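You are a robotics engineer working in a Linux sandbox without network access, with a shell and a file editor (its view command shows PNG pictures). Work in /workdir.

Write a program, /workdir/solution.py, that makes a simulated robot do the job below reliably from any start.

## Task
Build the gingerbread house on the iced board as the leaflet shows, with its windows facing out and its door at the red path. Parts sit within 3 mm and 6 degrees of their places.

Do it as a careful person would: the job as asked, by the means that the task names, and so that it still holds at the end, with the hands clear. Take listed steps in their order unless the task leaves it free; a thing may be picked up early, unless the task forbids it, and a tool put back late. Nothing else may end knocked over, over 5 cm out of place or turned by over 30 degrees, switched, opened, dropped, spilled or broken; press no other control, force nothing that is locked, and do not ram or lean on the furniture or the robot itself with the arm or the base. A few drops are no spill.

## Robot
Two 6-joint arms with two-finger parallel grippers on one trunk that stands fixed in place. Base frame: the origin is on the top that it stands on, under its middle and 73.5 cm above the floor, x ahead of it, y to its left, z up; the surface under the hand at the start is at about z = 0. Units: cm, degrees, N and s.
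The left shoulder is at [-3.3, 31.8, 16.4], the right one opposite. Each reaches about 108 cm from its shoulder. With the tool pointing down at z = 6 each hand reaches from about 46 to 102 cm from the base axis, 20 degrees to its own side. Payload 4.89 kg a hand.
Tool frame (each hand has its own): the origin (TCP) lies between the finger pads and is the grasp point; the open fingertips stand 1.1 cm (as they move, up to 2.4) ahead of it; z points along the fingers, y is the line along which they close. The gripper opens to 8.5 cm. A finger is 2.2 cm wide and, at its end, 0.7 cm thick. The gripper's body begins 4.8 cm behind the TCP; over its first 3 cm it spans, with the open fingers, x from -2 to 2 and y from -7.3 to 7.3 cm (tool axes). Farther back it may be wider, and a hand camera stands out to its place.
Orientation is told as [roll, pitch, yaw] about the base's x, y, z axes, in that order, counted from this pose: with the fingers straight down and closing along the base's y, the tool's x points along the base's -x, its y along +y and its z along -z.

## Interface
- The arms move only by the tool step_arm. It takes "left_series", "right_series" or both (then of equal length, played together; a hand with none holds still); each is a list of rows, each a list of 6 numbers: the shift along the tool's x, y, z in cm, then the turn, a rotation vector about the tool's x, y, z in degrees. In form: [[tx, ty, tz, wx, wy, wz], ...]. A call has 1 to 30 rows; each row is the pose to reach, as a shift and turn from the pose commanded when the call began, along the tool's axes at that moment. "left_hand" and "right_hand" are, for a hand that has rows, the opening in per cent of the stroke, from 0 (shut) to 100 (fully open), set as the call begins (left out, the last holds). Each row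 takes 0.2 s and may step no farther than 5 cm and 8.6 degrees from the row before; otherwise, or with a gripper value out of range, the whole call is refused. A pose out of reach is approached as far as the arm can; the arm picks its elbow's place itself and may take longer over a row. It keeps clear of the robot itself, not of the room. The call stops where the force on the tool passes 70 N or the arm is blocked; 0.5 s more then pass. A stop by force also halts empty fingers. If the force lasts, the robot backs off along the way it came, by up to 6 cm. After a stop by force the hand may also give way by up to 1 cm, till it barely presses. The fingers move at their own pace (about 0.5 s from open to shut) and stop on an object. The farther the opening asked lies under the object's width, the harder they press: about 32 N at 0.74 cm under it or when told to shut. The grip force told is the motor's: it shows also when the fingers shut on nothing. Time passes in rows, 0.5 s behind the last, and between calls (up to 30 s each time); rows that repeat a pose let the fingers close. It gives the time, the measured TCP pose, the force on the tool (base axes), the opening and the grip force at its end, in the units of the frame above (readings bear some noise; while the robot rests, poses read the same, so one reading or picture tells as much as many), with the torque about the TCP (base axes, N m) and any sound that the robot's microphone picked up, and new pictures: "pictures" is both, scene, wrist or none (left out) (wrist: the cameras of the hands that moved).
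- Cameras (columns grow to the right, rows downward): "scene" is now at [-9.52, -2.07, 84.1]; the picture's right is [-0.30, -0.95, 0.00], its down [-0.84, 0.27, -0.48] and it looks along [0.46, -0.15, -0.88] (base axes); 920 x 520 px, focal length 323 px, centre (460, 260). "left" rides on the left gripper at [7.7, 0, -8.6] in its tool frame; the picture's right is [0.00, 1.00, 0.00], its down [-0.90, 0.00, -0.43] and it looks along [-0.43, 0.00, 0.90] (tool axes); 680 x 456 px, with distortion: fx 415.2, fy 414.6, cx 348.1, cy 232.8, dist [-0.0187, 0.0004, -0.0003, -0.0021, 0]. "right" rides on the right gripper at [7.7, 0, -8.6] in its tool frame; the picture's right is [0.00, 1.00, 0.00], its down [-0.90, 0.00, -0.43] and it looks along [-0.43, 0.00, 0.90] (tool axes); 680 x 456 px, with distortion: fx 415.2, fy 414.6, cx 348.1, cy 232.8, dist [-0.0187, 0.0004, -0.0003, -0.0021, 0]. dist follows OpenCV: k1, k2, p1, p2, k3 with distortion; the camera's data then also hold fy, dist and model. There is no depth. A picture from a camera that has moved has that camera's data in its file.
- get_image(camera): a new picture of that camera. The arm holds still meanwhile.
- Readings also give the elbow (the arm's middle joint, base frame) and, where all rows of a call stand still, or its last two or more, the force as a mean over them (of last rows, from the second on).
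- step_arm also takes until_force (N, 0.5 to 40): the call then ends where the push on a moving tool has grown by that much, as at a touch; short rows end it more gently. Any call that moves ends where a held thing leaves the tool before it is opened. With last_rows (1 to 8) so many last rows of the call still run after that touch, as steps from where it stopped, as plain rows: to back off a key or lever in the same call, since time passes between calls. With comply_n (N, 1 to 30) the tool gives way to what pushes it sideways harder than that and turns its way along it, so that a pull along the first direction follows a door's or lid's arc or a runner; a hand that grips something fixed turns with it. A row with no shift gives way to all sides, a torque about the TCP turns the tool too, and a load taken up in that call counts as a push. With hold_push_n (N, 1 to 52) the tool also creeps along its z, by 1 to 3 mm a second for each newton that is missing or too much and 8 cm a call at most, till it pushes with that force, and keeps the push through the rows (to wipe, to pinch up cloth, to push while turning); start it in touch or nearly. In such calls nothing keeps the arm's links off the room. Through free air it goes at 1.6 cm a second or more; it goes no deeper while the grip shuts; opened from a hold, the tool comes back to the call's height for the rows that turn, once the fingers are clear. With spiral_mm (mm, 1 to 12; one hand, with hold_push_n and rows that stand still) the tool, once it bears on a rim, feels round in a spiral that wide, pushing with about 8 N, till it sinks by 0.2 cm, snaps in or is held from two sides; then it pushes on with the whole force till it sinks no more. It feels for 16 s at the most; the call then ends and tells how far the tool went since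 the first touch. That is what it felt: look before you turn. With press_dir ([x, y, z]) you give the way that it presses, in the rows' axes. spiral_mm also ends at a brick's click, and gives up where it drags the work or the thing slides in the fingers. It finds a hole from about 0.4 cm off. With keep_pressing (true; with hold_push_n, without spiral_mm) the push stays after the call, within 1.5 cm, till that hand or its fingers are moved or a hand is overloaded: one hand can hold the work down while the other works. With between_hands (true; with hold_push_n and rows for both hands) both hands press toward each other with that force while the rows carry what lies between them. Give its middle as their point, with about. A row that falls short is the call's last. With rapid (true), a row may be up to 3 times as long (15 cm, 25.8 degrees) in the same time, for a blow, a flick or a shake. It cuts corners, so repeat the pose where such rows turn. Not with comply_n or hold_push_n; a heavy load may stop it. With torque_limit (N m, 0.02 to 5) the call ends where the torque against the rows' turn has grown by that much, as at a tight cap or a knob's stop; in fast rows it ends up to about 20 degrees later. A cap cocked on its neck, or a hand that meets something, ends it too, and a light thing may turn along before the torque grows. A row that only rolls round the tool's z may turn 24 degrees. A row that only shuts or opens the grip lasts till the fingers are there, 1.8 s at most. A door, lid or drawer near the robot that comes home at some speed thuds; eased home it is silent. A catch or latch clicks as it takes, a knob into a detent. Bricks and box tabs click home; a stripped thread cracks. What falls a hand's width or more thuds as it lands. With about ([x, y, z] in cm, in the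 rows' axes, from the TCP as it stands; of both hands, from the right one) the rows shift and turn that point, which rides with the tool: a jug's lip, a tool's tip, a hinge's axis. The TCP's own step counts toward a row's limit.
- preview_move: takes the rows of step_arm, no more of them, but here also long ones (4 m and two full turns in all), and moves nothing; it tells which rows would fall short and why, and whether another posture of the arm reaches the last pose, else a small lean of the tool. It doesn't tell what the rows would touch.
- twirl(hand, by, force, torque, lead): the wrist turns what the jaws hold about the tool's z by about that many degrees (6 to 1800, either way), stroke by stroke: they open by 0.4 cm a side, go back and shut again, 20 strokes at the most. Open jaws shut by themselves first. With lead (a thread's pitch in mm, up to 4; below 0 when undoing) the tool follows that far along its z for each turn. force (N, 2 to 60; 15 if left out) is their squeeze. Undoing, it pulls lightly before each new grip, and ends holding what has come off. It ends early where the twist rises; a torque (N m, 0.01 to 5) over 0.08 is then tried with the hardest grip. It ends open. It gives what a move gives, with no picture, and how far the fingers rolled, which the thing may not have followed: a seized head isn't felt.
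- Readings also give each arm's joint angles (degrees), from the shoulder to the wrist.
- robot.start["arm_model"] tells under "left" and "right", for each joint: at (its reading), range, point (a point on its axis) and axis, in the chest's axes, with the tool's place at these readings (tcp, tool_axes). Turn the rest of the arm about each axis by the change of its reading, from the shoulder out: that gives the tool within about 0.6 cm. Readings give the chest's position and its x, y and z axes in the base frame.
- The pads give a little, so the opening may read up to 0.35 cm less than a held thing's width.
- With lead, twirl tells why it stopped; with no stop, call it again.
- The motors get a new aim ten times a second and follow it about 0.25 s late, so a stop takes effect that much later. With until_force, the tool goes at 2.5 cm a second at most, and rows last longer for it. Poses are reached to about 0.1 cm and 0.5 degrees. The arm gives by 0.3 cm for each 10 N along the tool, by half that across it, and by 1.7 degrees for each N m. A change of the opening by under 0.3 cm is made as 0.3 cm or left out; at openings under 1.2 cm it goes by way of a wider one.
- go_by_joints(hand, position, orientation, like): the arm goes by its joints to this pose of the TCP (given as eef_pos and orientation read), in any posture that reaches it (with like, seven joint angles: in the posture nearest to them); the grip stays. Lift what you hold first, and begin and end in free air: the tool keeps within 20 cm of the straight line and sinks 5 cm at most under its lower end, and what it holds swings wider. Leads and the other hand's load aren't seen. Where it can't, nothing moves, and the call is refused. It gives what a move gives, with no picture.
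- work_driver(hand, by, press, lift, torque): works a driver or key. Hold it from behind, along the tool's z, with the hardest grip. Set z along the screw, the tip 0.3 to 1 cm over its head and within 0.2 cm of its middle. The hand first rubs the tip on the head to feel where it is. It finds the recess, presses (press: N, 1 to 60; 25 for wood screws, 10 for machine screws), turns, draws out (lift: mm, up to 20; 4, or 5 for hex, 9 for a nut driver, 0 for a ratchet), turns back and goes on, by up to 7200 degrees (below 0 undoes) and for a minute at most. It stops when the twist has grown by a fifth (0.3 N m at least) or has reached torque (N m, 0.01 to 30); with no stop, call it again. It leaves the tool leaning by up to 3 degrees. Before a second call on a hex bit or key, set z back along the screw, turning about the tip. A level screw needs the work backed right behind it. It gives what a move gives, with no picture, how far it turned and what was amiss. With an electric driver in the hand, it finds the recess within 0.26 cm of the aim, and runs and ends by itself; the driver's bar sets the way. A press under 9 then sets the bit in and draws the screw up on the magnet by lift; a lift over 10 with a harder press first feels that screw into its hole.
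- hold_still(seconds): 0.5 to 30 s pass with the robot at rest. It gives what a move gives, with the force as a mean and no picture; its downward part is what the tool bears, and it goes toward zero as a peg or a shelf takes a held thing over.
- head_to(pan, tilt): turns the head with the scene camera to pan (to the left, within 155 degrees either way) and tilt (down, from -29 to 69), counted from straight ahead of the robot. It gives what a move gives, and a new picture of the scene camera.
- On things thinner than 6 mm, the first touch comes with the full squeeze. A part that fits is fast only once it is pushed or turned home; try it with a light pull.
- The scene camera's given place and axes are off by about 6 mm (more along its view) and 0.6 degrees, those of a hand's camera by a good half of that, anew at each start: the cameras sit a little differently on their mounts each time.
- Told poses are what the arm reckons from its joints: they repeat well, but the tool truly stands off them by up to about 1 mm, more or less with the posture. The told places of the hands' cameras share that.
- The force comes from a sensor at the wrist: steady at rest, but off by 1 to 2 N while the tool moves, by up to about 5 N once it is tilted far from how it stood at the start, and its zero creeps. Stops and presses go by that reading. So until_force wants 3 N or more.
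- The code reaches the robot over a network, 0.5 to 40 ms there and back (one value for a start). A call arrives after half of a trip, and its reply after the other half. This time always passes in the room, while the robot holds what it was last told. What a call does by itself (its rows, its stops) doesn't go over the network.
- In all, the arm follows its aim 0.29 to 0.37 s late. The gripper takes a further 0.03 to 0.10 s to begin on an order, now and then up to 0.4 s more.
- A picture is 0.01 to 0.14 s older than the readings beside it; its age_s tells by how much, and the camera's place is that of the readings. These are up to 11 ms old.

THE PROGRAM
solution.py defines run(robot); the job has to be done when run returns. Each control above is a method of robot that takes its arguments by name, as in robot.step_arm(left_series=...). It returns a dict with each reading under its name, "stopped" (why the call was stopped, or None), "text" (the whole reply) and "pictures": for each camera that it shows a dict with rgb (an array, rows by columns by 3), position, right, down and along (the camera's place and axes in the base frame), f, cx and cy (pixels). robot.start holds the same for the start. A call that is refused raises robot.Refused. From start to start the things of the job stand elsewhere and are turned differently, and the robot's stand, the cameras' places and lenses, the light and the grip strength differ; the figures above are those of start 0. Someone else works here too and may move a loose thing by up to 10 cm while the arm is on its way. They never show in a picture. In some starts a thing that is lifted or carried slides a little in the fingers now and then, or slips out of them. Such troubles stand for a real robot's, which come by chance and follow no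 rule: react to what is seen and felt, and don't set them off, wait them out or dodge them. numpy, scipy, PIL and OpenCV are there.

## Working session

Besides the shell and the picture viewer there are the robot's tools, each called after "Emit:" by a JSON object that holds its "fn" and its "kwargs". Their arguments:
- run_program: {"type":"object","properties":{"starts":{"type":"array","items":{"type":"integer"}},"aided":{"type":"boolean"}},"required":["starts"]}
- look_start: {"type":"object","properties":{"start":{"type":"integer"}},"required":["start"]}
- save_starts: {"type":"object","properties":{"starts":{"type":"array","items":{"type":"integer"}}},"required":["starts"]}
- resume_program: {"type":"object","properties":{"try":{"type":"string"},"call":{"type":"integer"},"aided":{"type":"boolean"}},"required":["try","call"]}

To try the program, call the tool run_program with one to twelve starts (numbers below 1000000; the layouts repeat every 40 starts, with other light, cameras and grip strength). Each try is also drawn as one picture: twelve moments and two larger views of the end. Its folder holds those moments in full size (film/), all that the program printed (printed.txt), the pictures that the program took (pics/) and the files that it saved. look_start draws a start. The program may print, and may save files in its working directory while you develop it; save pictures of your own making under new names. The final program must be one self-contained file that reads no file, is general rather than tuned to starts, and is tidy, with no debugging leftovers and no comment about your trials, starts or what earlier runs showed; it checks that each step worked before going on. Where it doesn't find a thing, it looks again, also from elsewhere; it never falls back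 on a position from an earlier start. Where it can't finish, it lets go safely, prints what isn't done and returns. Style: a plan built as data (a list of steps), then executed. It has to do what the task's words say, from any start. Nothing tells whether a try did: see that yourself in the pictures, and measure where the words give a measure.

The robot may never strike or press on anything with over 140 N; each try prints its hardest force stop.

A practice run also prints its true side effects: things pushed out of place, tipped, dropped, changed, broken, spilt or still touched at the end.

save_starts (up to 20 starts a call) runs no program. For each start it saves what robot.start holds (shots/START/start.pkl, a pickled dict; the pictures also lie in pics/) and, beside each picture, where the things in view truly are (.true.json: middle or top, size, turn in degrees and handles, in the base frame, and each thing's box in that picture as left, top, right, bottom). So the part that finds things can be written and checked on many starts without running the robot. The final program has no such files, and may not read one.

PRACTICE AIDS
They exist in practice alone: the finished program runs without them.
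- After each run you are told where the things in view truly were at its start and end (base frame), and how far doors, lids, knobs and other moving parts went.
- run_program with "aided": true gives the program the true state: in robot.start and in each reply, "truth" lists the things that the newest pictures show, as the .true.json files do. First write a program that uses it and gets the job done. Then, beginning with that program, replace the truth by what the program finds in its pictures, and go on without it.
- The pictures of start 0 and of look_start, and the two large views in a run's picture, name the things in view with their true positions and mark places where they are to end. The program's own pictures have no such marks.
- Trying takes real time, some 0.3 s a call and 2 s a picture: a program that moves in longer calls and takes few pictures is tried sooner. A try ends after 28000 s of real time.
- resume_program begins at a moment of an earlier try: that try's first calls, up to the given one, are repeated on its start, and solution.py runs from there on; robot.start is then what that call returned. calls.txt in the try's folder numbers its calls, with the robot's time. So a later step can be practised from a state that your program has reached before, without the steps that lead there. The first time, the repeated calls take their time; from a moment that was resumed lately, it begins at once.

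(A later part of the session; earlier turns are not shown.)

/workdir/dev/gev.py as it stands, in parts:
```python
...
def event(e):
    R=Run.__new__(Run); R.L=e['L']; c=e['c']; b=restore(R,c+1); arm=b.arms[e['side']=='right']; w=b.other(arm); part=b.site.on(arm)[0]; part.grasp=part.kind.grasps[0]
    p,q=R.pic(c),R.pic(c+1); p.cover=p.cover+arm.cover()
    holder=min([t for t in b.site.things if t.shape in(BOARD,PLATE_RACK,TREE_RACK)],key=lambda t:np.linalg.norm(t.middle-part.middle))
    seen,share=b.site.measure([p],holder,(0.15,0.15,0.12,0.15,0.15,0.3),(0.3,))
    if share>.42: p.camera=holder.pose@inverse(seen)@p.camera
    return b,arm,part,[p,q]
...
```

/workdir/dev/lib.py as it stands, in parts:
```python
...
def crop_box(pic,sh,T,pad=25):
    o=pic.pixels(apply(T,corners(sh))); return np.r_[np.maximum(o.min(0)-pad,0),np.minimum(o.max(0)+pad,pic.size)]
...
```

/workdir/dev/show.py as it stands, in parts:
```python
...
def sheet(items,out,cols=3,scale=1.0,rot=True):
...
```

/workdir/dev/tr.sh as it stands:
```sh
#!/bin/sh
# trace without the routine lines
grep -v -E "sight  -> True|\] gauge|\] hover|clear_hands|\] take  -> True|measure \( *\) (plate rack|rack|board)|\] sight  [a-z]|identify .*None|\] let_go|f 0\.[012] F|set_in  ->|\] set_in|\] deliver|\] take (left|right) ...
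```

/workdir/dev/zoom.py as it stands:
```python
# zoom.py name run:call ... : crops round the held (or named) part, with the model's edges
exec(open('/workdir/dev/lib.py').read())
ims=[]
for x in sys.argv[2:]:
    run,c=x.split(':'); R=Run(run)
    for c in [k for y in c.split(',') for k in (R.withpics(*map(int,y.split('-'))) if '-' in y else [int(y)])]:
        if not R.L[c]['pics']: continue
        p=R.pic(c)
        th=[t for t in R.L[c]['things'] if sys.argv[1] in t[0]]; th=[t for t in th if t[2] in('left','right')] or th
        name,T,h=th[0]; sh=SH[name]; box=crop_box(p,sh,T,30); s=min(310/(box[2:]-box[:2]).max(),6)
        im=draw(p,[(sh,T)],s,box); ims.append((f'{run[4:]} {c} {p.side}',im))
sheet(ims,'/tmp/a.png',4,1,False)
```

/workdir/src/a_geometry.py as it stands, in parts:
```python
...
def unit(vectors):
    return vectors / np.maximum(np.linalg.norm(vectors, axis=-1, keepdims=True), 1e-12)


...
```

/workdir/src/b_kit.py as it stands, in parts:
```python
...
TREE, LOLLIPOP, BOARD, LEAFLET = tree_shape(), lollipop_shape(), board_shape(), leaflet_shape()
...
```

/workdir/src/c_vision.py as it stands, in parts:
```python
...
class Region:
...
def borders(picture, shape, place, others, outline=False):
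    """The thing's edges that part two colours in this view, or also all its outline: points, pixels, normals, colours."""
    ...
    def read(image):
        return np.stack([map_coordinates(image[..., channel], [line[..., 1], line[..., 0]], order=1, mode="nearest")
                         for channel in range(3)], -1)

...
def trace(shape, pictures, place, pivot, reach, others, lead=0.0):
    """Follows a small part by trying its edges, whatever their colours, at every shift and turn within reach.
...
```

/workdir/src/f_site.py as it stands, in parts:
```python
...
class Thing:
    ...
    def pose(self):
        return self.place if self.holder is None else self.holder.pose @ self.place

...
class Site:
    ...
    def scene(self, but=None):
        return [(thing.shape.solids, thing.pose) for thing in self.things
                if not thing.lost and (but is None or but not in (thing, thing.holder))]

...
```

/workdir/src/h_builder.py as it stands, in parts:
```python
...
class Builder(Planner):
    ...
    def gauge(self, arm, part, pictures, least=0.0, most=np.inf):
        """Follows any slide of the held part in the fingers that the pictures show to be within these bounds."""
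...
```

```bash
cd /workdir && dev/tr.sh 038_start39 210 | awk '/SETBACK/&&!s{s=1} s' | grep -v "measure\|fit_held\|TRUE\|\. right\|\. left\|sight\|identify" | head -60
```

```text
[124 367s] SETBACK in take the roof slipped out of the fingers
[124 367s] do left roof
[125 368s] retrieve roof
[134 398s] seek -> (<27.98,-55.59,-0.03 h-10.6 t0.2> 0.66) cpu5.5
[134 398s] NOTED roof <27.98,-55.59,-0.03 h-10.6 t0.2> askew True depth 0.0 (array([ 0.01, -0.01, 0.03]), -11.0, 0)
[134 398s] inspect 
[140 426s] gable -> (<36.63,-34.46,1.37 h-90.4 t0.5> 0.87) 
[140 426s] gable -> (<36.63,-34.46,1.37 h-90.4 t0.5> 0.79) 
[140 426s] gable -> (<36.63,-34.46,1.36 h-90.4 t0.5> 0.98) 
[140 426s] gable -> (<36.63,-34.46,1.36 h-90.3 t0.5> 0.83) 
[140 426s] gable -> (<36.63,-34.45,1.37 h-90.4 t0.5> 0.91) 
[140 426s] sits ( ) gable -> True 
[140 426s] gable -> (<44.53,-34.63,1.38 h88.6 t0.2> 0.85) 
[140 426s] gable -> (<44.53,-34.63,1.38 h88.5 t0.2> 0.93) 
[140 426s] gable -> (<44.53,-34.63,1.37 h88.5 t0.2> 0.89) 
[140 426s] gable -> (<44.53,-34.63,1.38 h88.6 t0.2> 0.85) 
[140 426s] gable -> (<44.53,-34.63,1.38 h88.6 t0.1> 0.76) 
[140 426s] sits ( ) gable -> True 
[140 426s] choose left roof -> (Move(1.67 right roof <27.98,-55.59,-0.03 h-10.6 t0.2> grasp1.64<-0.31,-0.35,3.40 h-90.0 t15.0> to roof<40.62,-31.19,8.10 h88.8 t40.0>)) 
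[142 432s] roof -> (<28.00,-55.58,-0.02 h-10.5 t0.2> 0.92) 
[142 432s] roof -> (<28.01,-55.58,-0.02 h-10.6 t0.3> 0.96) 
[143 434s] roof -> (<28.00,-55.57,-0.03 h-10.5 t0.2> 0.92) 
[143 434s] roof -> (<28.00,-55.56,-0.03 h-10.6 t0.2> 0.96) 
[144 438s] roof -> (<28.00,-55.57,-0.02 h-10.6 t0.1> 0.91) 
[144 438s] roof -> (<28.01,-55.54,-0.02 h-10.7 t0.1> 0.85) 
[149 448s] SOUND heard: thud
[149 448s] SETBACK in hover the right arm was stopped on its way
[149 448s] do left roof
[150 451s] retrieve roof
[157 478s] seek -> (<40.31,-51.45,0.56 h-95.1 t0.3> 0.56) cpu6.8
[157 478s] NOTED roof <40.31,-51.45,0.56 h-95.1 t0.3> askew True depth 0.0 (array([-0.01, 0.05, 1.64]), 85.0, 0)
[157 478s] inspect 
[163 507s] gable -> (<36.61,-34.45,1.34 h-90.7 t0.5> 0.85) 
[163 507s] gable -> (<36.61,-34.45,1.34 h-90.8 t0.5> 0.75) 
[163 507s] gable -> (<36.61,-34.45,1.34 h-90.8 t0.5> 0.92) 
[163 507s] gable -> (<36.61,-34.46,1.34 h-90.7 t0.4> 0.78) 
[163 507s] gable -> (<36.62,-34.45,1.34 h-90.6 t0.5> 0.92) 
[163 507s] sits ( ) gable -> True 
[163 507s] gable -> (<44.54,-34.59,1.37 h88.5 t0.1> 0.83) 
[163 507s] gable -> (<44.54,-34.59,1.38 h88.4 t0.1> 0.93) 
[163 507s] gable -> (<44.54,-34.59,1.37 h88.5 t0.2> 0.83) 
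[163 507s] gable -> (<44.54,-34.60,1.36 h88.5 t0.1> 0.79) 
[163 507s] gable -> (<44.54,-34.59,1.37 h88.5 t0.1> 0.77) 
[163 507s] sits ( ) gable -> True 
[163 507s] choose left roof -> (Move(3.06 right roof <11.58,-55.74,0.00 h-162.2 t0.0> grasp1.64<-0.31,0.67,3.42 h-90.0 t30.0> to roof<40.62,-31.17,8.08 h88.7 t40.0>)) cpu152.6
[166 545s] roof -> (<11.67,-55.76,0.01 h-162.1 t0.0> 0.88) 
[167 548s] roof -> (<11.64,-55.78,-0.02 h-162.1 t0.0> 0.93) 
[168 552s] roof -> (<11.65,-55.78,0.01 h-162.2 t0.1> 0.74) 
[173 559s] SOUND heard: thud
[173 559s] SETBACK in hover the right arm was stopped on its way
[173 559s] do left roof
[174 562s] retrieve roof
[180 586s] seek -> (<6.47,-64.45,-0.02 h174.8 t1.4> 0.68) cpu4.8
[180 586s] NOTED roof <6.47,-64.45,-0.02 h174.8 t1.4> askew True depth 0.0 (array([0.05, 0.05, 0.02]), 175.0, 0)
[180 586s] inspect 
[186 617s] gable -> (<36.60,-34.40,1.37 h-91.2 t0.6> 0.90) 
[186 617s] gable -> (<36.60,-34.40,1.36 h-91.2 t0.6> 0.94) 
[186 617s] gable -> (<36.60,-34.40,1.37 h-91.2 t0.6> 0.95) 
[186 617s] gable -> (<36.60,-34.40,1.37 h-91.1 t0.6> 0.90) 
[186 617s] gable -> (<36.60,-34.40,1.37 h-91.1 t0.6> 0.86) 
```

```bash
cd /workdir && dev/tr.sh 038_start12 190 | awk '/do lollipop/&&!s{s=1} s' | grep -v "measure\|sight\|identify" | head -130
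```

```text
[245 698s] do lollipop
[245 698s] choose lollipop -> (Move(3.83 right lollipop <44.83,-37.11,1.11 h127.7 t86.4> grasp2.2<-0.17,1.92,0.14 h-159.0 t82.0> to lollipop<35.46,-25.18,5.63 h169.4 t0.1>)) cpu1.0
[249 716s] lollipop -> (<44.89,-37.07,1.10 h128.9 t86.5> 0.79) 
[249 716s] trace -> (<44.87,-37.07,1.09 h127.9 t90.0> 0.82) cpu1.3
[250 720s] lollipop -> (<44.96,-37.05,1.10 h127.8 t89.1> 0.65) 
[250 720s] trace -> (<44.93,-37.06,1.11 h127.5 t89.7> 0.69) cpu1.3
[251 725s] lollipop -> (<44.90,-37.07,1.11 h128.5 t89.7> 0.49) 
[251 725s] trace -> (<44.90,-37.08,1.12 h128.1 t89.8> 0.71) cpu1.6
[254 731s] . right w 2.27 f 15.3 F [-0.6, -0.1, 0.4] z 3.0 
[255 733s] TRUE [0. 0.02 0.02] yaw 127.0 tilt 90 vs <44.90,-37.07,4.12 h128.1 t89.8>
[256 740s] TRUE [ 0.05 -0.02 -0. ] yaw 92.0 tilt 0 vs <35.50,-25.20,9.30 h169.4 t0.2>
[259 748s] TRUE [ 0.05 -0.01 -0. ] yaw 92.0 tilt 0 vs <35.48,-25.20,9.30 h169.5 t0.2>
[259 748s] trace -> (<35.52,-25.21,9.37 h171.3 t3.2> 0.61) 
[259 748s] trace -> (<35.54,-25.22,9.37 h171.3 t3.2> 0.64) cpu1.4
[260 751s] TRUE [-0.03 0.01 0.19] yaw 90.0 tilt 3 vs <35.59,-25.18,9.40 h169.5 t0.4>
[261 756s] . right w 2.24 f 15.9 F [-2.3, -0.1, -0.6] z 6.37 touch
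[261 756s] TRUE [-0.01 -0.01 0.17] yaw 90.0 tilt 3 vs <35.49,-25.18,6.47 h169.9 t0.3>
[262 757s] TRUE [ 0.01 -0.01 0.14] yaw 90.0 tilt 3 vs <35.49,-25.15,6.55 h169.8 t0.2>
[262 757s] lower right lollipop <35.54,-25.17,5.68 h169.8 t0.1> [-0. 0. 1.] .. -> 0.87 
[263 760s] TRUE [-0.05 -0.01 0.17] yaw 90.0 tilt 3 vs <35.52,-25.18,9.40 h169.8 t0.2>
[265 762s] TRUE [-0.03 -0.01 0.17] yaw 90.0 tilt 3 vs <35.51,-25.18,9.39 h169.8 t0.2>
[265 762s] trace -> (<35.50,-25.15,9.37 h169.8 t0.2> 0.54) 
[265 762s] trace -> (<35.51,-25.18,9.38 h169.8 t9.7> 0.61) cpu1.4
[266 766s] TRUE [-0.18 -0.33 0.18] yaw 90.0 tilt 10 vs <35.56,-25.20,9.39 h169.9 t0.2>
[267 771s] . right w 2.24 f 15.9 F [-1.7, -0.3, -0.8] z 6.29 touch
[267 771s] TRUE [-0.18 -0.21 0.26] yaw 90.0 tilt 10 vs <35.56,-25.17,6.38 h169.9 t0.2>
[268 772s] TRUE [-0.18 -0.19 0.25] yaw 90.0 tilt 10 vs <35.54,-25.16,6.49 h169.8 t0.2>
[268 772s] lower right lollipop <35.54,-25.17,5.68 h169.8 t0.1> [-0. 0. 1.] .. -> 0.80 
[269 775s] TRUE [-0.15 -0.24 0.26] yaw 90.0 tilt 10 vs <35.56,-25.17,9.44 h169.9 t0.2>
[271 778s] TRUE [-0.16 -0.23 0.26] yaw 90.0 tilt 10 vs <35.56,-25.17,9.45 h169.8 t0.2>
[271 778s] trace -> (<35.55,-25.16,9.43 h169.8 t0.2> 0.59) 
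[271 778s] trace -> (<35.54,-25.14,9.42 h169.8 t1.4> 0.61) cpu1.6
[272 781s] TRUE [-0.15 -0.26 0.16] yaw 89.0 tilt 11 vs <35.48,-25.28,9.30 h169.8 t0.1>
[273 786s] . right w 2.24 f 15.6 F [-1.6, -0.3, -0.2] z 6.29 touch
[273 786s] TRUE [-0.25 -0.31 0.13] yaw 89.0 tilt 11 vs <35.59,-25.35,6.35 h169.8 t0.1>
[274 787s] TRUE [-0.23 -0.29 0.12] yaw 89.0 tilt 11 vs <35.56,-25.34,6.44 h169.8 t0.1>
[274 787s] lower right lollipop <35.53,-25.29,5.68 h169.8 t0.1> [-0. 0. 1.] .. -> 0.76 
[275 790s] TRUE [-0.14 -0.28 0.18] yaw 89.0 tilt 11 vs <35.49,-25.30,9.38 h169.8 t0.1>
[277 792s] TRUE [-0.14 -0.28 0.18] yaw 89.0 tilt 11 vs <35.49,-25.30,9.38 h169.8 t0.1>
[277 792s] trace -> (<35.52,-25.33,9.42 h169.5 t0.3> 0.62) 
[277 792s] trace -> (<35.51,-25.33,9.42 h169.3 t13.7> 0.66) cpu1.5
[278 797s] TRUE [-0.54 -0.53 0.19] yaw 88.0 tilt 24 vs <35.52,-25.13,9.45 h169.6 t0.6>
[278 797s] SETBACK in set_in the lollipop has turned too far in the fingers
[278 797s] do lollipop
[278 797s] lay_down right lollipop lollipop<24.31,-19.89,1.10 h-90.0 t85.0>
[281 810s] TRUE [-0.52 -0.54 0.21] yaw -98.0 tilt 93 vs <26.37,-18.64,15.08 h-90.0 t85.1>
[282 812s] TRUE [-0.56 -0.57 0.23] yaw -98.0 tilt 92 vs <24.28,-19.89,4.10 h-90.0 t85.3>
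[283 818s] . right w 2.24 f 16.2 F [0.2, -0.2, 2.5] z 3.02 
[283 818s] TRUE [-0.56 -0.56 0.2 ] yaw -94.0 tilt 93 vs <24.37,-19.80,1.15 h-90.0 t84.6>
[283 818s] lower right lollipop <24.31,-19.89,1.10 h-90.0 t85.0> [0. 0. 1.] .. -> 0.05 
[284 819s] . right w 2.27 f 9.2 F [0.2, -0.1, 2.9] z 3.02 
[285 821s] . right w 2.34 f 0.4 F [0.8, 0.5, 0.7] z 2.91 
[287 824s] retrieve lollipop
[296 857s] trace -> (<24.56,-20.18,1.11 h65.5 t78.7> 0.79) cpu3.5
[296 857s] seek -> (<24.56,-20.18,1.11 h65.5 t78.7> 0.60) cpu8.6
[296 857s] NOTED lollipop <24.56,-20.18,1.11 h65.5 t78.7> askew True depth 0.0 (array([-0.02, 0.08, 0.02]), -163.0, 78)
[296 857s] inspect 
[302 887s] tree -> (<44.30,-24.98,1.37 h-85.4 t0.8> 0.77) 
[302 887s] tree -> (<44.30,-24.98,1.37 h-85.4 t0.7> 0.68) 
[302 887s] tree -> (<44.30,-24.99,1.38 h-85.4 t0.7> 0.79) 
[302 887s] tree -> (<44.30,-24.98,1.37 h-85.4 t0.8> 0.25) 
[302 887s] tree -> (<44.30,-24.98,1.38 h-85.4 t0.8> 0.82) 
[302 887s] sits ( ) tree -> True 
[302 887s] tree -> (<35.47,-7.48,1.36 h-87.0 t0.4> 0.81) 
[302 887s] tree -> (<35.47,-7.47,1.36 h-87.0 t0.4> 0.75) 
[302 887s] tree -> (<35.47,-7.48,1.37 h-87.0 t0.4> 0.86) 
[302 887s] tree -> (<35.48,-7.48,1.36 h-87.0 t0.4> 0.85) 
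[302 887s] tree -> (<35.48,-7.48,1.36 h-87.0 t0.4> 0.33) 
[302 887s] sits ( ) tree -> True 
[302 887s] chimney -> (<44.63,-15.87,12.40 h-86.8 t0.2> 0.78) 
[302 887s] chimney -> (<44.64,-15.88,12.42 h-86.8 t0.1> 1.00) 
[302 887s] chimney -> (<44.62,-15.87,12.41 h-86.8 t0.2> 0.56) 
[302 887s] chimney -> (<44.63,-15.87,12.39 h-86.8 t0.2> 0.75) 
[302 887s] chimney -> (<44.64,-15.87,12.40 h-86.8 t0.2> 0.92) 
[302 887s] sits ( ) chimney -> True 
[302 887s] choose lollipop -> (Move(2.52 right lollipop <24.56,-20.18,1.11 h-115.6 t78.7> grasp2.2<-0.00,1.93,0.18 h-90.0 t80.0> to lollipop<35.48,-25.08,5.64 h-175.8 t0.1>)) cpu1.1
[306 904s] lollipop -> (<24.56,-20.17,1.08 h-115.6 t78.4> 0.84) 
[306 904s] lollipop -> (<24.57,-20.14,1.08 h-115.7 t78.2> 0.83) 
[307 906s] lollipop -> (<24.54,-20.17,1.11 h-115.5 t78.3> 0.77) 
[307 906s] lollipop -> (<24.54,-20.16,1.14 h-115.6 t78.0> 0.74) 
[308 910s] lollipop -> (<24.52,-20.16,1.16 h-115.4 t78.1> 0.74) 
[308 910s] lollipop -> (<24.50,-20.15,1.19 h-115.3 t78.1> 0.56) 
[311 915s] . right w 2.06 f 10.0 F [0.8, -0.4, 0.1] z 3.06 
[312 917s] TRUE [-0.02 0.04 -0. ] yaw -165.0 tilt 78 vs <24.51,-20.14,4.14 h-115.4 t78.1>
[313 923s] TRUE [ 0.01 0.01 -0.02] yaw 105.0 tilt 1 vs <35.50,-25.08,9.33 h-175.7 t0.3>
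[316 931s] TRUE [ 0. -0. -0.03] yaw 105.0 tilt 1 vs <35.51,-25.07,9.34 h-175.7 t0.3>
[316 931s] trace -> (<35.52,-25.14,10.00 h-175.7 t5.0> 0.65) 
[316 931s] trace -> (<35.52,-25.16,10.02 h-175.7 t5.0> 0.65) cpu1.5
[317 935s] TRUE [-0.67 0.01 0.31] yaw 105.0 tilt 5 vs <35.40,-25.04,9.45 h-176.1 t0.5>
[318 938s] . right w 2.06 f 10.3 F [-2.3, -0.4, -0.8] z 6.51 touch
[318 938s] TRUE [-0.67 0.04 0.34] yaw 105.0 tilt 5 vs <35.27,-24.98,7.14 h-176.1 t0.4>
[319 939s] TRUE [-0.66 0.04 0.34] yaw 105.0 tilt 5 vs <35.27,-24.98,7.24 h-176.1 t0.4>
[319 939s] lower right lollipop <35.35,-25.00,5.77 h-176.2 t0.3> [-0. 0. 1.] .. -> 1.47 
[320 941s] TRUE [-0.59 -0.05 0.37] yaw 104.0 tilt 5 vs <35.37,-25.01,9.47 h-176.5 t0.1>
[320 941s] plumb right lollipop lollipop<35.35,-25.00,5.77 h-176.2 t0.3> [-1. -0.08 -0. ]
[321 943s] TRUE [-0.65 0.01 0.33] yaw 104.0 tilt 5 vs <34.72,-25.06,9.43 h-176.6 t0.4>
[322 948s] . right w 2.06 f 10.4 F [-2.3, -0.4, -1.3] z 6.52 touch
[322 948s] TRUE [-0.67 0. 0.37] yaw 105.0 tilt 5 vs <34.60,-25.01,7.15 h-175.9 t0.6>
[323 950s] TRUE [-0.67 0.01 0.37] yaw 105.0 tilt 5 vs <34.59,-25.01,7.25 h-175.9 t0.6>
[323 950s] lower right lollipop <34.65,-25.06,6.47 h-176.2 t0.3> [-0. 0. 1.] .. -> 0.78 
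[324 952s] TRUE [0.07 0.02 0.24] yaw 105.0 tilt 5 vs <34.70,-25.04,9.50 h-176.1 t0.2>
[326 955s] TRUE [0.05 0.03 0.24] yaw 105.0 tilt 5 vs <34.69,-25.04,9.52 h-176.1 t0.2>
[326 955s] trace -> (<34.69,-25.12,9.73 h-176.1 t5.5> 0.75) 
[326 955s] trace -> (<34.69,-25.14,9.73 h-176.1 t5.8> 0.76) cpu1.5
[327 958s] TRUE [-0.11 -0.02 0.29] yaw 104.0 tilt 1 vs <35.34,-25.04,9.42 h-176.5 t0.5>
[328 963s] . right w 2.06 f 10.3 F [-2.1, -0.1, -1.4] z 6.71 touch
[328 963s] TRUE [-0.21 -0.02 0.27] yaw 104.0 tilt 1 vs <35.33,-25.02,6.70 h-176.5 t0.1>
[329 964s] TRUE [-0.22 0.02 0.18] yaw 104.0 tilt 1 vs <35.38,-24.93,6.80 h-176.5 t0.1>
[329 964s] lower right lollipop <35.35,-25.00,5.77 h-176.2 t0.3> [-0. 0. 1.] .. -> 1.03 
[330 966s] TRUE [-0.18 -0.03 0.24] yaw 105.0 tilt 1 vs <35.34,-24.99,9.47 h-176.0 t0.2>
[332 969s] TRUE [-0.18 -0.02 0.24] yaw 105.0 tilt 1 vs <35.33,-24.99,9.47 h-176.0 t0.2>
[332 969s] trace -> (<35.34,-25.12,9.62 h-176.0 t0.2> 0.74) 
[332 969s] trace -> (<35.36,-25.11,9.62 h-176.0 t0.2> 0.72) cpu1.3
[333 971s] TRUE [-0.27 -0.07 0.4 ] yaw 104.0 tilt 2 vs <35.38,-25.12,9.49 h-176.5 t0.7>
[334 975s] . right w 2.06 f 10.6 F [-2.5, -0.8, -0.9] z 6.73 touch
[334 975s] TRUE [-0.34 0.02 0.38] yaw 105.0 tilt 1 vs <35.31,-25.10,6.86 h-176.1 t0.3>
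[335 976s] TRUE [-0.33 0.02 0.39] yaw 105.0 tilt 1 vs <35.31,-25.10,6.95 h-176.1 t0.4>
[335 976s] lower right lollipop <35.36,-25.12,5.77 h-176.2 t0.3> [-0. 0. 1.] .. -> 1.18 
[336 979s] TRUE [-0.27 -0.03 0.37] yaw 105.0 tilt 1 vs <35.35,-25.11,9.48 h-176.0 t0.2>
[338 981s] TRUE [-0.26 -0.03 0.37] yaw 105.0 tilt 1 vs <35.35,-25.11,9.47 h-176.0 t0.2>
[338 981s] trace -> (<35.35,-25.13,9.49 h-176.0 t0.2> 0.71) 
[338 981s] trace -> (<35.35,-25.13,9.49 h-176.0 t0.4> 0.75) cpu1.3
[339 984s] TRUE [-0.37 -0.03 0.38] yaw 104.0 tilt 2 vs <35.34,-24.89,9.49 h-176.5 t0.4>
[340 987s] . right w 2.06 f 9.9 F [-2.4, -0.3, -1.3] z 6.72 touch
[340 987s] TRUE [-0.34 -0.02 0.39] yaw 105.0 tilt 2 vs <35.33,-24.91,6.86 h-176.0 t0.4>
[341 988s] TRUE [-0.36 -0.05 0.4 ] yaw 105.0 tilt 2 vs <35.36,-24.91,6.98 h-176.0 t0.4>
[341 988s] lower right lollipop <35.34,-24.89,5.77 h-176.2 t0.3> [-0. 0. 1.] .. -> 1.21 
[342 991s] TRUE [-0.35 0.01 0.37] yaw 105.0 tilt 2 vs <35.30,-24.88,9.47 h-176.0 t0.4>
[344 993s] TRUE [-0.35 0.01 0.36] yaw 105.0 tilt 2 vs <35.30,-24.88,9.47 h-176.0 t0.3>
[344 993s] trace -> (<35.30,-24.88,9.48 h-176.0 t0.6> 0.74) 
```

```bash
cd /workdir && python dev/zoom.py lollipop 038_start12:258,259,264,265,276,277,315,316 && sed -n 345,420p src/c_vision.py; cat dev/gset.py dev/gev.py; cat src/e_plan.py | sed -n 1,140p
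```

```text
    across, down = (cv2.Sobel(smooth, -1, *order, scale=1 / 8) for order in ((1, 0), (0, 1)))
    terms = np.dstack([(across ** 2).sum(2), 2 * (across * down).sum(2), (down ** 2).sum(2)])
    return terms / np.maximum(cv2.dilate(terms[..., 0] + terms[..., 2], np.ones((5, 5))), 16)[..., None]


def trace(shape, pictures, place, pivot, reach, others, lead=0.0):
    """Follows a small part by trying its edges, whatever their colours, at every shift and turn within reach.

    The reach is a row about the pivot, counted from the lead along the pivot's z. Gives the best pose, and
    from 0 to 1 how well the pictures bear it out.
    """
    rest, images, steps = inverse(pivot) @ place, [crests(each) for each in pictures], np.repeat([0.1, 1.7], 3)
    expected = max(20, sum(len(borders(each, shape, place, others, True)[0]) for each in pictures))

    def rate(middle, counts, scale, blur):
        rows = middle + scale * steps * list(product(*(range(-count, count + 1) for count in counts)))
        axes = Rotation.from_rotvec(rows[:, 3:], degrees=True).as_matrix().transpose(0, 2, 1)
        hits = [np.zeros((len(rows), 0))]
        for picture, image in zip(pictures, images):
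            points, _, normals, _, _ = borders(picture, shape, pivot @ from_row(middle) @ rest, others, True)
            if len(points):
                pixels = picture.pixels(apply(pivot, apply(rest, points) @ axes + rows[:, None, :3]))
                terms = cv2.remap(cv2.GaussianBlur(image, (0, 0), blur), np.float32(pixels), None, cv2.INTER_LINEAR)
                hits.append((terms * normals[:, [0, 0, 1]] * normals[:, [0, 1, 1]]).sum(2))
        shares = np.hstack(hits).sum(1) / max(np.hstack(hits).shape[1], 0.8 * expected)
        return rows, expected * shares - np.minimum((rows / steps) ** 2, 2).sum(1), shares

    def refine(row):
        for count, scale, blur in ((3, 0.4, 1.0), (2, 0.15, 0.6)):
            rows, marks, shares = rate(row, count * (np.array(reach) > 0), scale, blur)
            row = rows[marks.argmax()]
        return marks.max(), pivot @ from_row(row) @ rest, min(1.0, 1.5 * shares[marks.argmax()])

    rows, marks, _ = rate(np.r_[lead * Z, 0, 0, 0], (reach / steps).astype(int), 1, 1.5)
    found = [refine(np.zeros(6))]
    for _ in range(6):
        found.append(refine(rows[marks.argmax()]))
        marks[(np.abs(rows - rows[marks.argmax()]) < 2.5 * steps).all(1)] = -np.inf
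    return max(found, key=lambda each: each[0])[1:]


def insight(picture, shape, place, pinch, others):
    """How much this view would tell about each way in which a held part can slide between the pads, as a matrix."""
    points, pixels, normals, _, _ = borders(picture, shape, place, others, shape in SMALL)
    reach = np.linalg.norm(apply(inverse(pinch) @ place, corners(shape)), axis=1).max()
    slides = [pinch @ slide @ inverse(pinch) @ place for slide in (shift(x=0.3), shift(z=0.3), turn(Y, 20 / reach))]
    slopes = np.array([((picture.pixels(apply(slid, points)) - pixels) * normals).sum(1) for slid in slides])
    return slopes @ slopes.T / (4 + 0.15 * len(points))


# ------------------------------------------------------ parts that have fallen

def surface(shape, count=220):
    """Points over the shape, their colours, and their outward directions, each as long as its area."""
    low, high = corners(shape).min(0), corners(shape).max(0)
    size, found = high - low, []
    cells = np.ceil(size / np.sqrt(2 * size @ np.roll(size, 1) / count))
    for axis, sign in product(range(3), (1, -1)):
        counts, outward = np.where(np.arange(3) == axis, 1, cells), sign * np.eye(3)[axis]
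        eye = (low + high) / 2 + 500 * outward
        rays = unit(low + size * list(product(*((np.arange(n) + 0.5) / n for n in counts))) - eye)
        depth, colour, owner = cast_rays(eye, rays, [(shape.solids, np.eye(4))])
        area = np.prod(size / counts) / size[axis]
        found += [(eye + ray * way, tone, area * outward)
                  for ray, way, tone in zip(rays[owner == 0], depth[owner == 0], colour[owner == 0])]
    return map(np.array, zip(*found))


def block_distance(points, low, high):
    """How far points lie outside a box; below 0 inside it."""
    out = np.maximum(low - points, points - high)
    return np.sqrt((np.maximum(out, 0) ** 2).sum(-1)) + np.minimum(out.max(-1), 0)


class Clearance:
    """How far places round a spot lie from the table and the known things."""
# collects first-attempt gauge events of logged runs into dev/gset.pkl
exec(open('/workdir/dev/lib.py').read())
out=[]
for r in sorted(os.listdir('runs')):
    if not os.path.exists(f'runs/{r}/log.pkl') or int(r[:3])<14 or 22<int(r[:3])<34: continue
    try: R=Run(r)
    except Exception as e: continue
    for c in R.withpics():
        e=R.L[c]
        if 'things' not in e or 'bench' not in e or not e['stack'] or e['stack'][-1]!='post_watcher' or c+1 not in R.L or not R.L[c+1]['pics']: continue
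        held=[t for t in e['things'] if t[2] in('left','right')]
        if not held: continue
        name,T,h=held[0]; cs=corners(SH[name]); mid=apply(T,(cs.min(0)+cs.max(0))/2)
        near=[t for k in (c,c+1) for t in R.truth(k) if t['name']==name]
        t=min(near,key=lambda t:np.linalg.norm(t['centre']-mid)) if near else None
        tool=tool_of(e['state'],h)
        out.append(dict(run=r,c=c,L={k:R.L[k] for k in (c,c+1,c+2) if k in R.L},name=name,side=h,true=t,off=None if t is None else (t['centre']-mid)@tool[:3,:3],
             dt=None if t is None else t['tilt']-np.degrees(np.arccos(min(1,abs(T[2,2]))))))
pickle.dump(out,open('dev/gset.pkl','wb'))
for n in SH:
    E=[e for e in out if e['name']==n]
    if E: print(n,len(E),' | '.join(f"{e['run'][1:3]}s{e['run'][9:]}:{e['c']} {np.round(e['off'][[0,2]],2)} {e['dt']:.0f}" for e in E if e['true'] and (np.abs(e['off']).max()>.2 or abs(e['dt'])>2)))
# gev.py part [nperturb] : evaluates the gauge on dev/gset.pkl
exec(open('/workdir/dev/lib.py').read())
def event(e):
    R=Run.__new__(Run); R.L=e['L']; c=e['c']; b=restore(R,c+1); arm=b.arms[e['side']=='right']; w=b.other(arm); part=b.site.on(arm)[0]; part.grasp=part.kind.grasps[0]
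    p,q=R.pic(c),R.pic(c+1); p.cover=p.cover+arm.cover()
    holder=min([t for t in b.site.things if t.shape in(BOARD,PLATE_RACK,TREE_RACK)],key=lambda t:np.linalg.norm(t.middle-part.middle))
    seen,share=b.site.measure([p],holder,(0.15,0.15,0.12,0.15,0.15,0.3),(0.3,))
    if share>.42: p.camera=holder.pose@inverse(seen)@p.camera
    return b,arm,part,[p,q]
def foot(part,T): return apply(T,corners(part.shape)[:,2].min()*Z)
def err(arm,part,ref):
    A=arm.tool[:3,:3]; d=(foot(part,part.pose)-foot(part,ref)); r=to_row(inverse(arm.tool)@part.pose@inverse(ref)@arm.tool)
    return np.linalg.norm(d[:2]),d[2],r[4]
if os.environ.get("NG"): exec(open("/workdir/dev/"+os.environ["NG"]).read())
E=pickle.load(open('/workdir/dev/gset.pkl','rb'))
if __name__=='__main__':
  N=int(sys.argv[2]) if len(sys.argv)>2 else 3; rng=np.random.default_rng(1); allr=[]
  for e in [e for e in E if sys.argv[1] in e['name'] and not ('tree' in e['name'] and '13' in e['run'][4:] and e['c']>400)][::int(sys.argv[3]) if len(sys.argv)>3 else 1]:
    b,arm,part,pics=event(e); ref=part.pose; pinch=arm.tool@shift(z=PINCH); t=time.process_time()
    b.gauge(arm,part,pics); s='%.2f %5.2f %5.1f'%err(arm,part,ref); was=e['true'] and (np.abs(e['off']).max()>.2 or abs(e['dt'])>2)
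    if e['true']:
        cs=corners(part.shape); m=lambda T:apply(T,(cs.min(0)+cs.max(0))/2); tl=lambda T:np.degrees(np.arccos(min(1,abs(T[2,2]))))
        s+=' true-dr %s %.0f true-g %s %.0f'%(np.round(e['true']['centre']-m(ref),2),e['true']['tilt']-tl(ref),np.round(e['true']['centre']-m(part.pose),2),e['true']['tilt']-tl(part.pose))
    ref=part.pose if was or os.environ.get('SELF') else ref
    out=[]
    for k in range(N):
        row=[0,0,0,0,rng.choice([-8,8]),0] if k%2==0 else [0,0,0,0,0,0]
        P=pinch@from_row(row)@inverse(pinch)@ref
        if k%2 or k==2: P=pose(rng.uniform(.25,2.2)*unit(Z-arm.tool[:3,1]*arm.tool[2,1]))@P
        part.put(P); b.gauge(arm,part,pics); out.append(err(arm,part,ref))
    allr+=out
    print(f"{e['run'][1:3]}s{e['run'][9:]}:{e['c']}".ljust(10),s,'SLID' if was else '','|',' | '.join('%.2f %5.2f %5.1f'%o for o in out),'%.0fs'%((time.process_time()-t)/(N+1)),*(['%.0f/%d %.0f'%(d[0][1],d[0][2],d[1][1]) for d in DBG[-N-1:]] if 'DBG' in globals() else []),flush=True)
  a=np.abs(allr); print('perturbed: foot ok',(a[:,0]<.15).mean().round(2),'z ok',(a[:,1]<.15).mean().round(2),'pitch ok',(a[:,2]<2.5).mean().round(2))


# ------------------------------------------------------------------ the plan

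PINCH = 1.35                        # how far ahead of the TCP the pads take a part
TILTS = (0, 15, -15, 30, -30, 45, -45)


@dataclass(eq=False)
class Grip:
    """How hard the fingers take a part. These parts are brittle: the openings keep the squeeze light."""
    width: float                    # of the part, between the fingers
    squeezes: tuple                 # how far under that the fingers are sent, the gentlest first
    hold: float = 3.0               # the grip force that is enough
    flat: bool = True               # the pads square the part up
    blind: bool = False             # the hand's own camera cannot tell how the part sits between them

    @property
    def opening(self):
        return min(self.width + 2, STROKE)

    @property
    def play(self):
        """In which of the tool's three shifts and three turns the part can sit askew between the pads."""
        return np.array([1, 0, 1, not self.flat, 1, not self.flat], float)


@dataclass(eq=False)
class Grasp:
    grip: Grip
    place: np.ndarray               # the tool's pose in the part's frame
    cost: float


@dataclass(eq=False)
class Kind:
    """How one kind of part is held."""
    name: str
    shape: Shape
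    grasps: list                    # those with which it can be set in
    rescues: list                   # further ones, for when it has fallen
    rest: np.ndarray = None         # how it lies on the table, if it comes loose


@dataclass(eq=False)
class Step:
    name: str
    kind: Kind
    seats: list                     # poses on the board, any of which will do
    depth: float                    # how far it slides in, along its own z
    layer: int                      # later layers lock it in


def from_above(grip, pinches, yaws, tilts, floor=-9.0, frame=np.eye(4)):
    """Grasps with the fingertips above the floor; early pinches and the first tilt cost least."""
    grasps = []
    for (rank, pinch), yaw, tilt in product(enumerate(pinches), yaws, tilts):
        lowest = 1.1 * (np.cos(np.radians(tilt)) + abs(np.sin(np.radians(tilt))))
        place = frame @ shift(*pinch[:2], max(pinch[2], floor + lowest)) @ turn(Z, yaw) @ pose(axes=DOWN)
        grasps.append(Grasp(grip, place @ turn(Y, tilt) @ shift(z=-PINCH), 0.4 * rank + abs(tilt - tilts[0]) / 15))
    return grasps


def by_faces(shape):
    """Grasps of a plate by its faces, from all round its rim."""
    solid, grasps = shape.solids[0], []
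    for angle, aside in product(range(0, 360, 30), (0, -3.3, 3.3)):
        outside = pose(solid.middle) @ turn(Z, angle) @ turn(X, 90) @ shift(aside, 0, -20)
        rays = [solid.hit(apply(outside, (x, 0, 0)), outside[None, :3, 2])[0] for x in (-0.6, 0, 0.6)]
        if np.ptp(np.minimum(rays, 99)) < 1.5 and max(rays) < 99:
            grasps += [Grasp(FACES, solid.frame @ outside @ shift(z=max(rays) + 0.6 - PINCH) @ turn(Z, yaw), 1)
                       for yaw in (0, 180)]
    return grasps


def by_edges(width, middles):
    """Grasps of a plate by two edges, from either face. Each middle has z across the plate and y between the edges."""
    grip = Grip(width, (0.3, 0.42, 0.52), 3.6)
    return [Grasp(grip, middle @ turn(X, face) @ turn(Z, yaw) @ turn(Y, tilt)
                  @ shift(z=depth - fingertip(width) - 1.1 * abs(np.sin(np.radians(tilt)))),
                  2 - 2 * depth + abs(tilt) / 4 + 0.45 * np.square(middle[:2, 3]).sum())
            for middle, face, yaw, tilt, depth
            in product(middles, (0, 180), (0, 180), (0, 8, -8, 16, -16), (0.05, 0.2, 0.9))]


def plate_kind(name, shape, pinches, edges):
    return Kind(name, shape, from_above(FACES, pinches, (0, 180), TILTS), edges + by_faces(shape))


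def across(height):
    """On an upright plate's middle line, with y from side to side."""
    return shift(z=height) @ UPRIGHT @ turn(Z, 90)


def turns(place, step):
    return [place @ turn(Z, yaw) for yaw in range(0, 360, step)]


FACES = Grip(0.6, (0.14, 0.18, 0.23), blind=True)
KNOBS = Grip(1.64, (0.32, 0.4, 0.48), 4, flat=False)
WAFER_SIDES = Grip(2.2, (0.08, 0.1, 0.12, 0.14, 0.16, 0.18, 0.21), 1.2)
CHIMNEY_SIDES = Grip(2.0, (0.14, 0.18, 0.22, 0.26), 2)
CANDY = Grip(2.2, (0.45, 0.7), 7, flat=False, blind=True)
STICK_SIDES = Grip(0.44, (0.14, 0.2))
LYING = shift(z=1.1) @ turn(X, 95)
ON_ITS_SIDE = [shift(z=0.75) @ turn(Y, angle) for angle in (90, -90)]
BY_TABS = by_edges(1.2, [slope_frame(side) @ pose(1.25 * Z, np.c_[Z, X, Y]) for side in (1, -1)])

WALLS = plate_kind("wall", WALL, [(0, 0, 4.9), (0, 0, 5.5), (2, 0, 4.9), (-2, 0, 4.9)],
                   by_edges(6.0, [shift(x, 0, 3) @ UPRIGHT for x in (-4.8, -2.3, 0, 2.3, 4.8)]))
BACKS = plate_kind("window gable", WINDOW_GABLE, [(0, 0, 7.2), (0, 0, 7.9)], by_edges(0.6, [across(10.7)]) + BY_TABS)
FRONTS = plate_kind("door gable", DOOR_GABLE, [(0, 0, 6.8), (0, 0, 7.6), (0, 0, 8.4)],
                    by_edges(0.6, [across(10.5)]) + BY_TABS)
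TREES = plate_kind("tree", TREE, [(0, 0, 4.6), (0, 0, 3.8)],
                   by_edges(1.6, [across(0.05)]) + by_edges(4.2, [across(1.6)]) + by_edges(3.35, [across(3.15)]))
ROOFS = Kind("roof", ROOF,
             [replace(grasp, cost=grasp.cost + abs(grasp.place[1, 1]))
              for grasp in from_above(KNOBS, [(KNOB, 0, 1.85)], range(0, 360, 15), TILTS[:5], 0.75)],
             by_edges(6.8, [shift(0, y, 0.3) @ turn(Z, 90) for y in (-4.7, -2.4, 2.4, 4.7)]) + by_faces(ROOF), shift())
WAFERS = Kind("wafer", WAFER,
              from_above(WAFER_SIDES, [(0, y, 1.35) for y in (0, 1.5, -1.5, 3, -3)], (90, -90), TILTS + (60, -60), 0.25),
              from_above(WAFER_SIDES, [(0, y, 1.35) for y in (4.8, -4.8)], (90, -90), (45, -45, 60, -60, 72, -72), 0.25)
              + from_above(WAFER_SIDES, [(0, y, 1.35) for y in (0, 3, -3)], (90, -90), TILTS, 0.25, shift(z=1.5) @ turn(Y, 180))
              + [grasp for grip in [replace(WAFER_SIDES, width=1.5)] for frame in ON_ITS_SIDE
                 for grasp in from_above(grip, [(0, y, 0.3) for y in (4, -4)], (90, -90), TILTS, frame=frame)], shift())
CHIMNEYS = Kind("chimney", CHIMNEY, from_above(CHIMNEY_SIDES, [(0, 0, 1.95)], range(0, 360, 90), TILTS),
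                from_above(CHIMNEY_SIDES, [(0, 0, 1.3)], range(0, 360, 90), (90, -90, 60, -60, 120, -120, 150, -150, 180)),
                shift())
ACROSS_STICK = (-90, 90, -120, -60, 60, 120)
LOLLIPOPS = Kind("lollipop", LOLLIPOP,
                 from_above(CANDY, [(0, 0, 1.7)], ACROSS_STICK[:1], (50, 60, 40, 30), frame=inverse(LYING))
                 + from_above(CANDY, [(0, 0, 1.7)], ACROSS_STICK, TILTS[:5], frame=inverse(LYING)),
                 from_above(CANDY, [(0, 0, 1.7)], ACROSS_STICK, TILTS + (60, -60, 72, -72), frame=inverse(LYING))
                 + from_above(STICK_SIDES, [(0, y, z) for z in (0.65, 0.92) for y in (3.0, 3.5, 4.0)], (90, -90),
                              TILTS[:5], frame=turn(X, -90)), LYING)

GROUND = shift(z=FLOOR)
PLAN = [
    Step("left wall", WALLS, [GROUND @ shift(x=-3.6) @ turn(Z, -90)], 0.7, 0),
    Step("right wall", WALLS, [GROUND @ shift(x=3.6) @ turn(Z, 90)], 0.7, 0),
```

View /tmp/a.png

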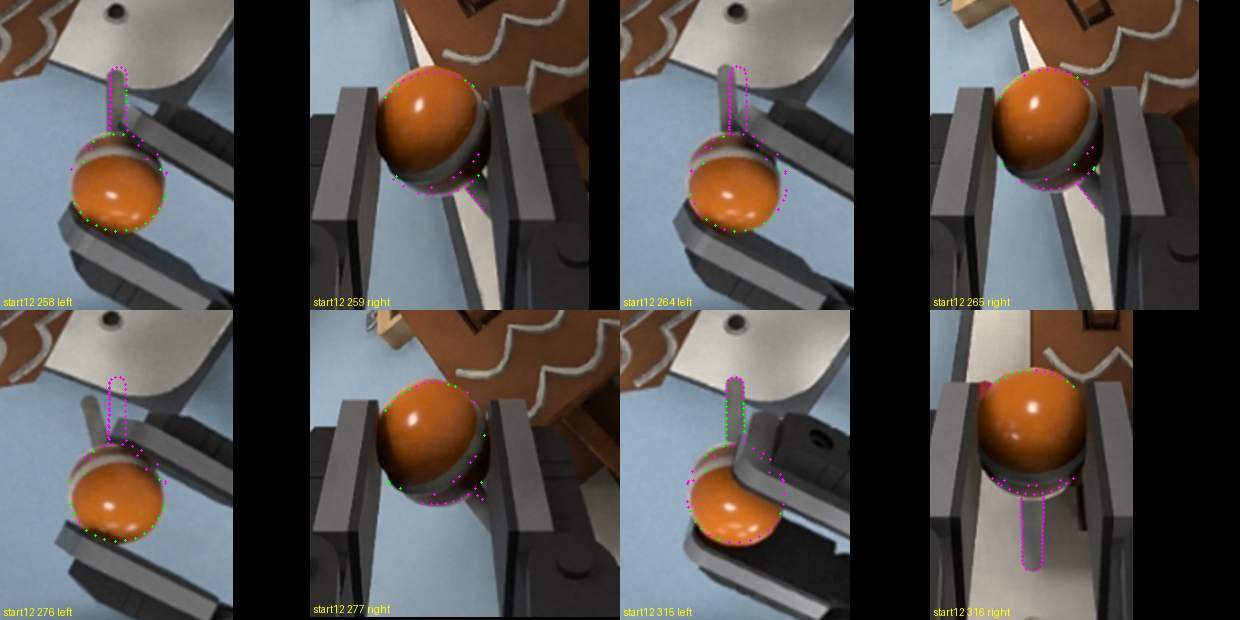

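```bash
cd /workdir && python dev/gset.py | grep lolli | cut -c1-1500; for r in runs/03[4-8]_start*; do n=$(grep -c "lower .* lollipop .*\[-\?0\. *-\?0\. *1\.\]" $r/trace.txt); echo -n "$(basename $r | cut -c2-3,10-):$n "; done; echo; python dev/gev.py lolli 0 2>&1 | cut -c1-150
```

```text
orange lollipop 27 21s1:266 [-0.07 -0.09] 3 | 22s8:330 [-0.15  0.26] 7 | 34s7:343 [-0.01 -0.01] 3 | 34s7:438 [-0.09 -0.01] 4 | 38s34:291 [0.02 0.23] 3
3413:2 3415:0 343:0 346:0 347:4 349:0 350:0 3514:0 3522:4 359:0 3642:0 3649:0 3654:0 3743:2 3747:3 3749:2 3755:2 3758:2 3771:1 3772:2 3779:0 3812:19 3824:1 3828:1 3829:0 3830:1 3833:0 3834:0 3839:4 
21s1:266   0.02  0.10   0.9 true-dr [ 0.02 -0.03  0.11] 3 true-g [ 0.01 -0.07  0.  ] 2 SLID |  5s
22s0:319   0.20  0.04   2.7 true-dr [ 0.02 -0.07  0.01] 2 true-g [-0.05 -0.02 -0.03] -1  |  5s
22s3:266   0.03 -0.01   0.9 true-dr [-0.03 -0.   -0.  ] 1 true-g [-0.04 -0.06  0.  ] 0  |  5s
22s3:344   0.07  0.01   3.1 true-dr [0.06 0.01 0.09] 2 true-g [ 0.07 -0.08  0.08] -1  |  5s
22s6:311   0.12  0.07   0.8 true-dr [0.05 0.02 0.12] 1 true-g [0.09 0.1  0.05] 0  |  4s
22s6:393   0.19  0.06  -2.0 true-dr [ 0.   -0.05  0.08] -0 true-g [ 0.02 -0.15  0.02] -2  |  4s
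22s8:330   0.50 -0.07  -7.4 true-dr [0.12 0.28 0.02] 7 true-g [0.07 0.13 0.11] -0 SLID |  4s
34s13:287  0.09 -0.00  -2.4 true-dr [-0.02  0.1   0.01] 1 true-g [-0.01  0.14  0.02] -1  |  4s
34s6:315   0.08 -0.01  -1.2 true-dr [ 0.01 -0.02  0.01] 1 true-g [ 0.   -0.03  0.02] -0  |  5s
34s7:343   0.30  0.06  -0.9 true-dr [-0.02  0.01  0.03] 3 true-g [ 0.08 -0.04 -0.03] -1 SLID |  5s
34s7:438   0.27  0.10  -4.1 true-dr [-0.04  0.07  0.07] 4 true-g [-0.02 -0.01 -0.03] 0 SLID |  5s
35s22:299  0.01 -0.06   0.9 true-dr [-0.07  0.08 -0.03] -0 true-g [-0.08  0.03  0.03] -1  |  5s
37s43:293  0.06  0.01  -1.4 true-dr [ 0.05  0.06 -0.02] 1 true-g [ 0.02  0.08 -0.03] -0  |  5s
37s47:449  0.09 -0.01  -0.4 true-dr [0.06 0.03 0.  ] 1 true-g [ 0.12 -0.01  0.01] 0  |  5s
37s49:316  0.02 -0.01  -0.2 true-dr [ 0.01 -0.04  0.03] 1 true-g [ 0.01 -0.07  0.04] 0  |  4s
37s55:345  0.13  0.13   1.9 true-dr [-0.    0.11  0.04] 2 true-g [-0.07  0.08 -0.09] 1  |  4s
37s58:339  0.06  0.01  -0.9 true-dr [-0.03  0.02  0.02] 1 true-g [-0.02  0.01  0.01] -0  |  4s
37s71:272  0.10 -0.03   0.0 true-dr [-0.08 -0.03  0.04] -0 true-g [-0.   -0.07  0.06] -0  |  4s
37s72:316  0.10 -0.07   0.2 true-dr [-0.04  0.06 -0.04] 1 true-g [-0.09  0.1   0.03] 0  |  5s
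38s12:258  0.24  0.08  -3.5 true-dr [0.02 0.   0.05] -0 true-g [-0.01  0.1  -0.02] -3  |  3s
38s12:315  0.47  0.69  -5.1 true-dr [ 0.   -0.03  0.01] 1 true-g [-0.02  0.2  -0.67] -4  |  3s
38s12:427  0.02  0.00  -0.4 true-dr [0.   0.05 0.05] -0 true-g [0.   0.07 0.05] -1  |  5s
38s24:270  0.07  0.01  -0.9 true-dr [ 0.06  0.08 -0.01] 1 true-g [ 0.06  0.06 -0.02] -0  |  6s
38s28:414  0.15  0.04  -0.9 true-dr [-0.04  0.02 -0.01] 1 true-g [-0.09  0.07 -0.05] -1  |  3s
38s30:283  0.14  0.00  -1.7 true-dr [-0.02  0.1   0.  ] 1 true-g [ 0.01  0.06 -0.  ] -1  |  5s
38s34:291  0.27  0.02   3.7 true-dr [-0.1   0.21 -0.03] 3 true-g [-0.1   0.09 -0.05] -0 SLID |  4s
38s39:377  0.07 -0.02  -0.3 true-dr [0.   0.04 0.04] 1 true-g [-0.03  0.    0.06] 1  |  6s
Traceback (most recent call last):
  File "/workdir/dev/gev.py", line 33, in <module>
    a=np.abs(allr); print('perturbed: foot ok',(a[:,0]<.15).mean().round(2),'z ok',(a[:,1]<.15).mean().round(2),'pitch ok',(a[:,2]<2.5).mean().round(2
                                                ~^^^^^
IndexError: too many indices for array: array is 1-dimensional, but 2 were indexed
```

```bash
cd /workdir && cat > /tmp/l12.py <<'E'
import sys; sys.argv=['x']
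src=open('/workdir/dev/gev.py').read().split("if __name__")[0]; exec(src)
ims=[]
def ov(p,T,others):
    box=crop_box(p,LOLLIPOP,ref,25); s=min(310/(box[2:]-box[:2]).max(),6)
    im=cv2.resize(np.clip(p.rgb,0,255).astype('u1'),None,fx=s,fy=s,interpolation=cv2.INTER_CUBIC)
    P,px,n,a,b=borders(p,LOLLIPOP,T,others,True)
    for q in px: cv2.circle(im,tuple(np.rint((q+.5)*s-.5).astype(int)),1,(0,255,0),-1)
    return im[int(box[1]*s):int(box[3]*s),int(box[0]*s):int(box[2]*s)]
for e in [e for e in E if 'lolli' in e['name'] and e['run']=='038_start12'][:2]:
    b,arm,part,pics=event(e); ref=part.pose; others=b.site.scene(part)
    print('watch dist',np.linalg.norm(pics[0].camera[:3,3]-part.middle), 'dir', unit(pics[0].camera[:3,3]-part.middle), 'own', unit(pics[1].camera[:3,3]-part.middle))
    print('zero share',trace(LOLLIPOP,pics,ref,ref,(0,0,0,0,0,0),others)[1])
    for p in pics: ims.append(('before',ov(p,ref,others)))
    b.gauge(arm,part,pics)
    print('after share',trace(LOLLIPOP,pics,part.pose,ref,(0,0,0,0,0,0),others)[1], part.pose[:3,3]-ref[:3,3], part.pose[:3,2]-ref[:3,2])
    for p in pics: ims.append(('after',ov(p,part.pose,others)))
sheet(ims,'/tmp/a.png',4,1,False)
E
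python /tmp/l12.py
```

```text
watch dist 21.273948483740913 dir [0.58  0.338 0.741] own [ 0.258 -0.684  0.682]
zero share 0.47347885421563085
after share 0.6456784102015083 [ 0.054 -0.015  0.07 ] [ 0.015  0.052 -0.002]
watch dist 21.221349745574834 dir [0.574 0.337 0.746] own [ 0.053 -0.629  0.776]
zero share 0.5140029723032874
after share 0.6508252741455539 [ 0.011 -0.083  0.675] [-0.007  0.089 -0.004]
```

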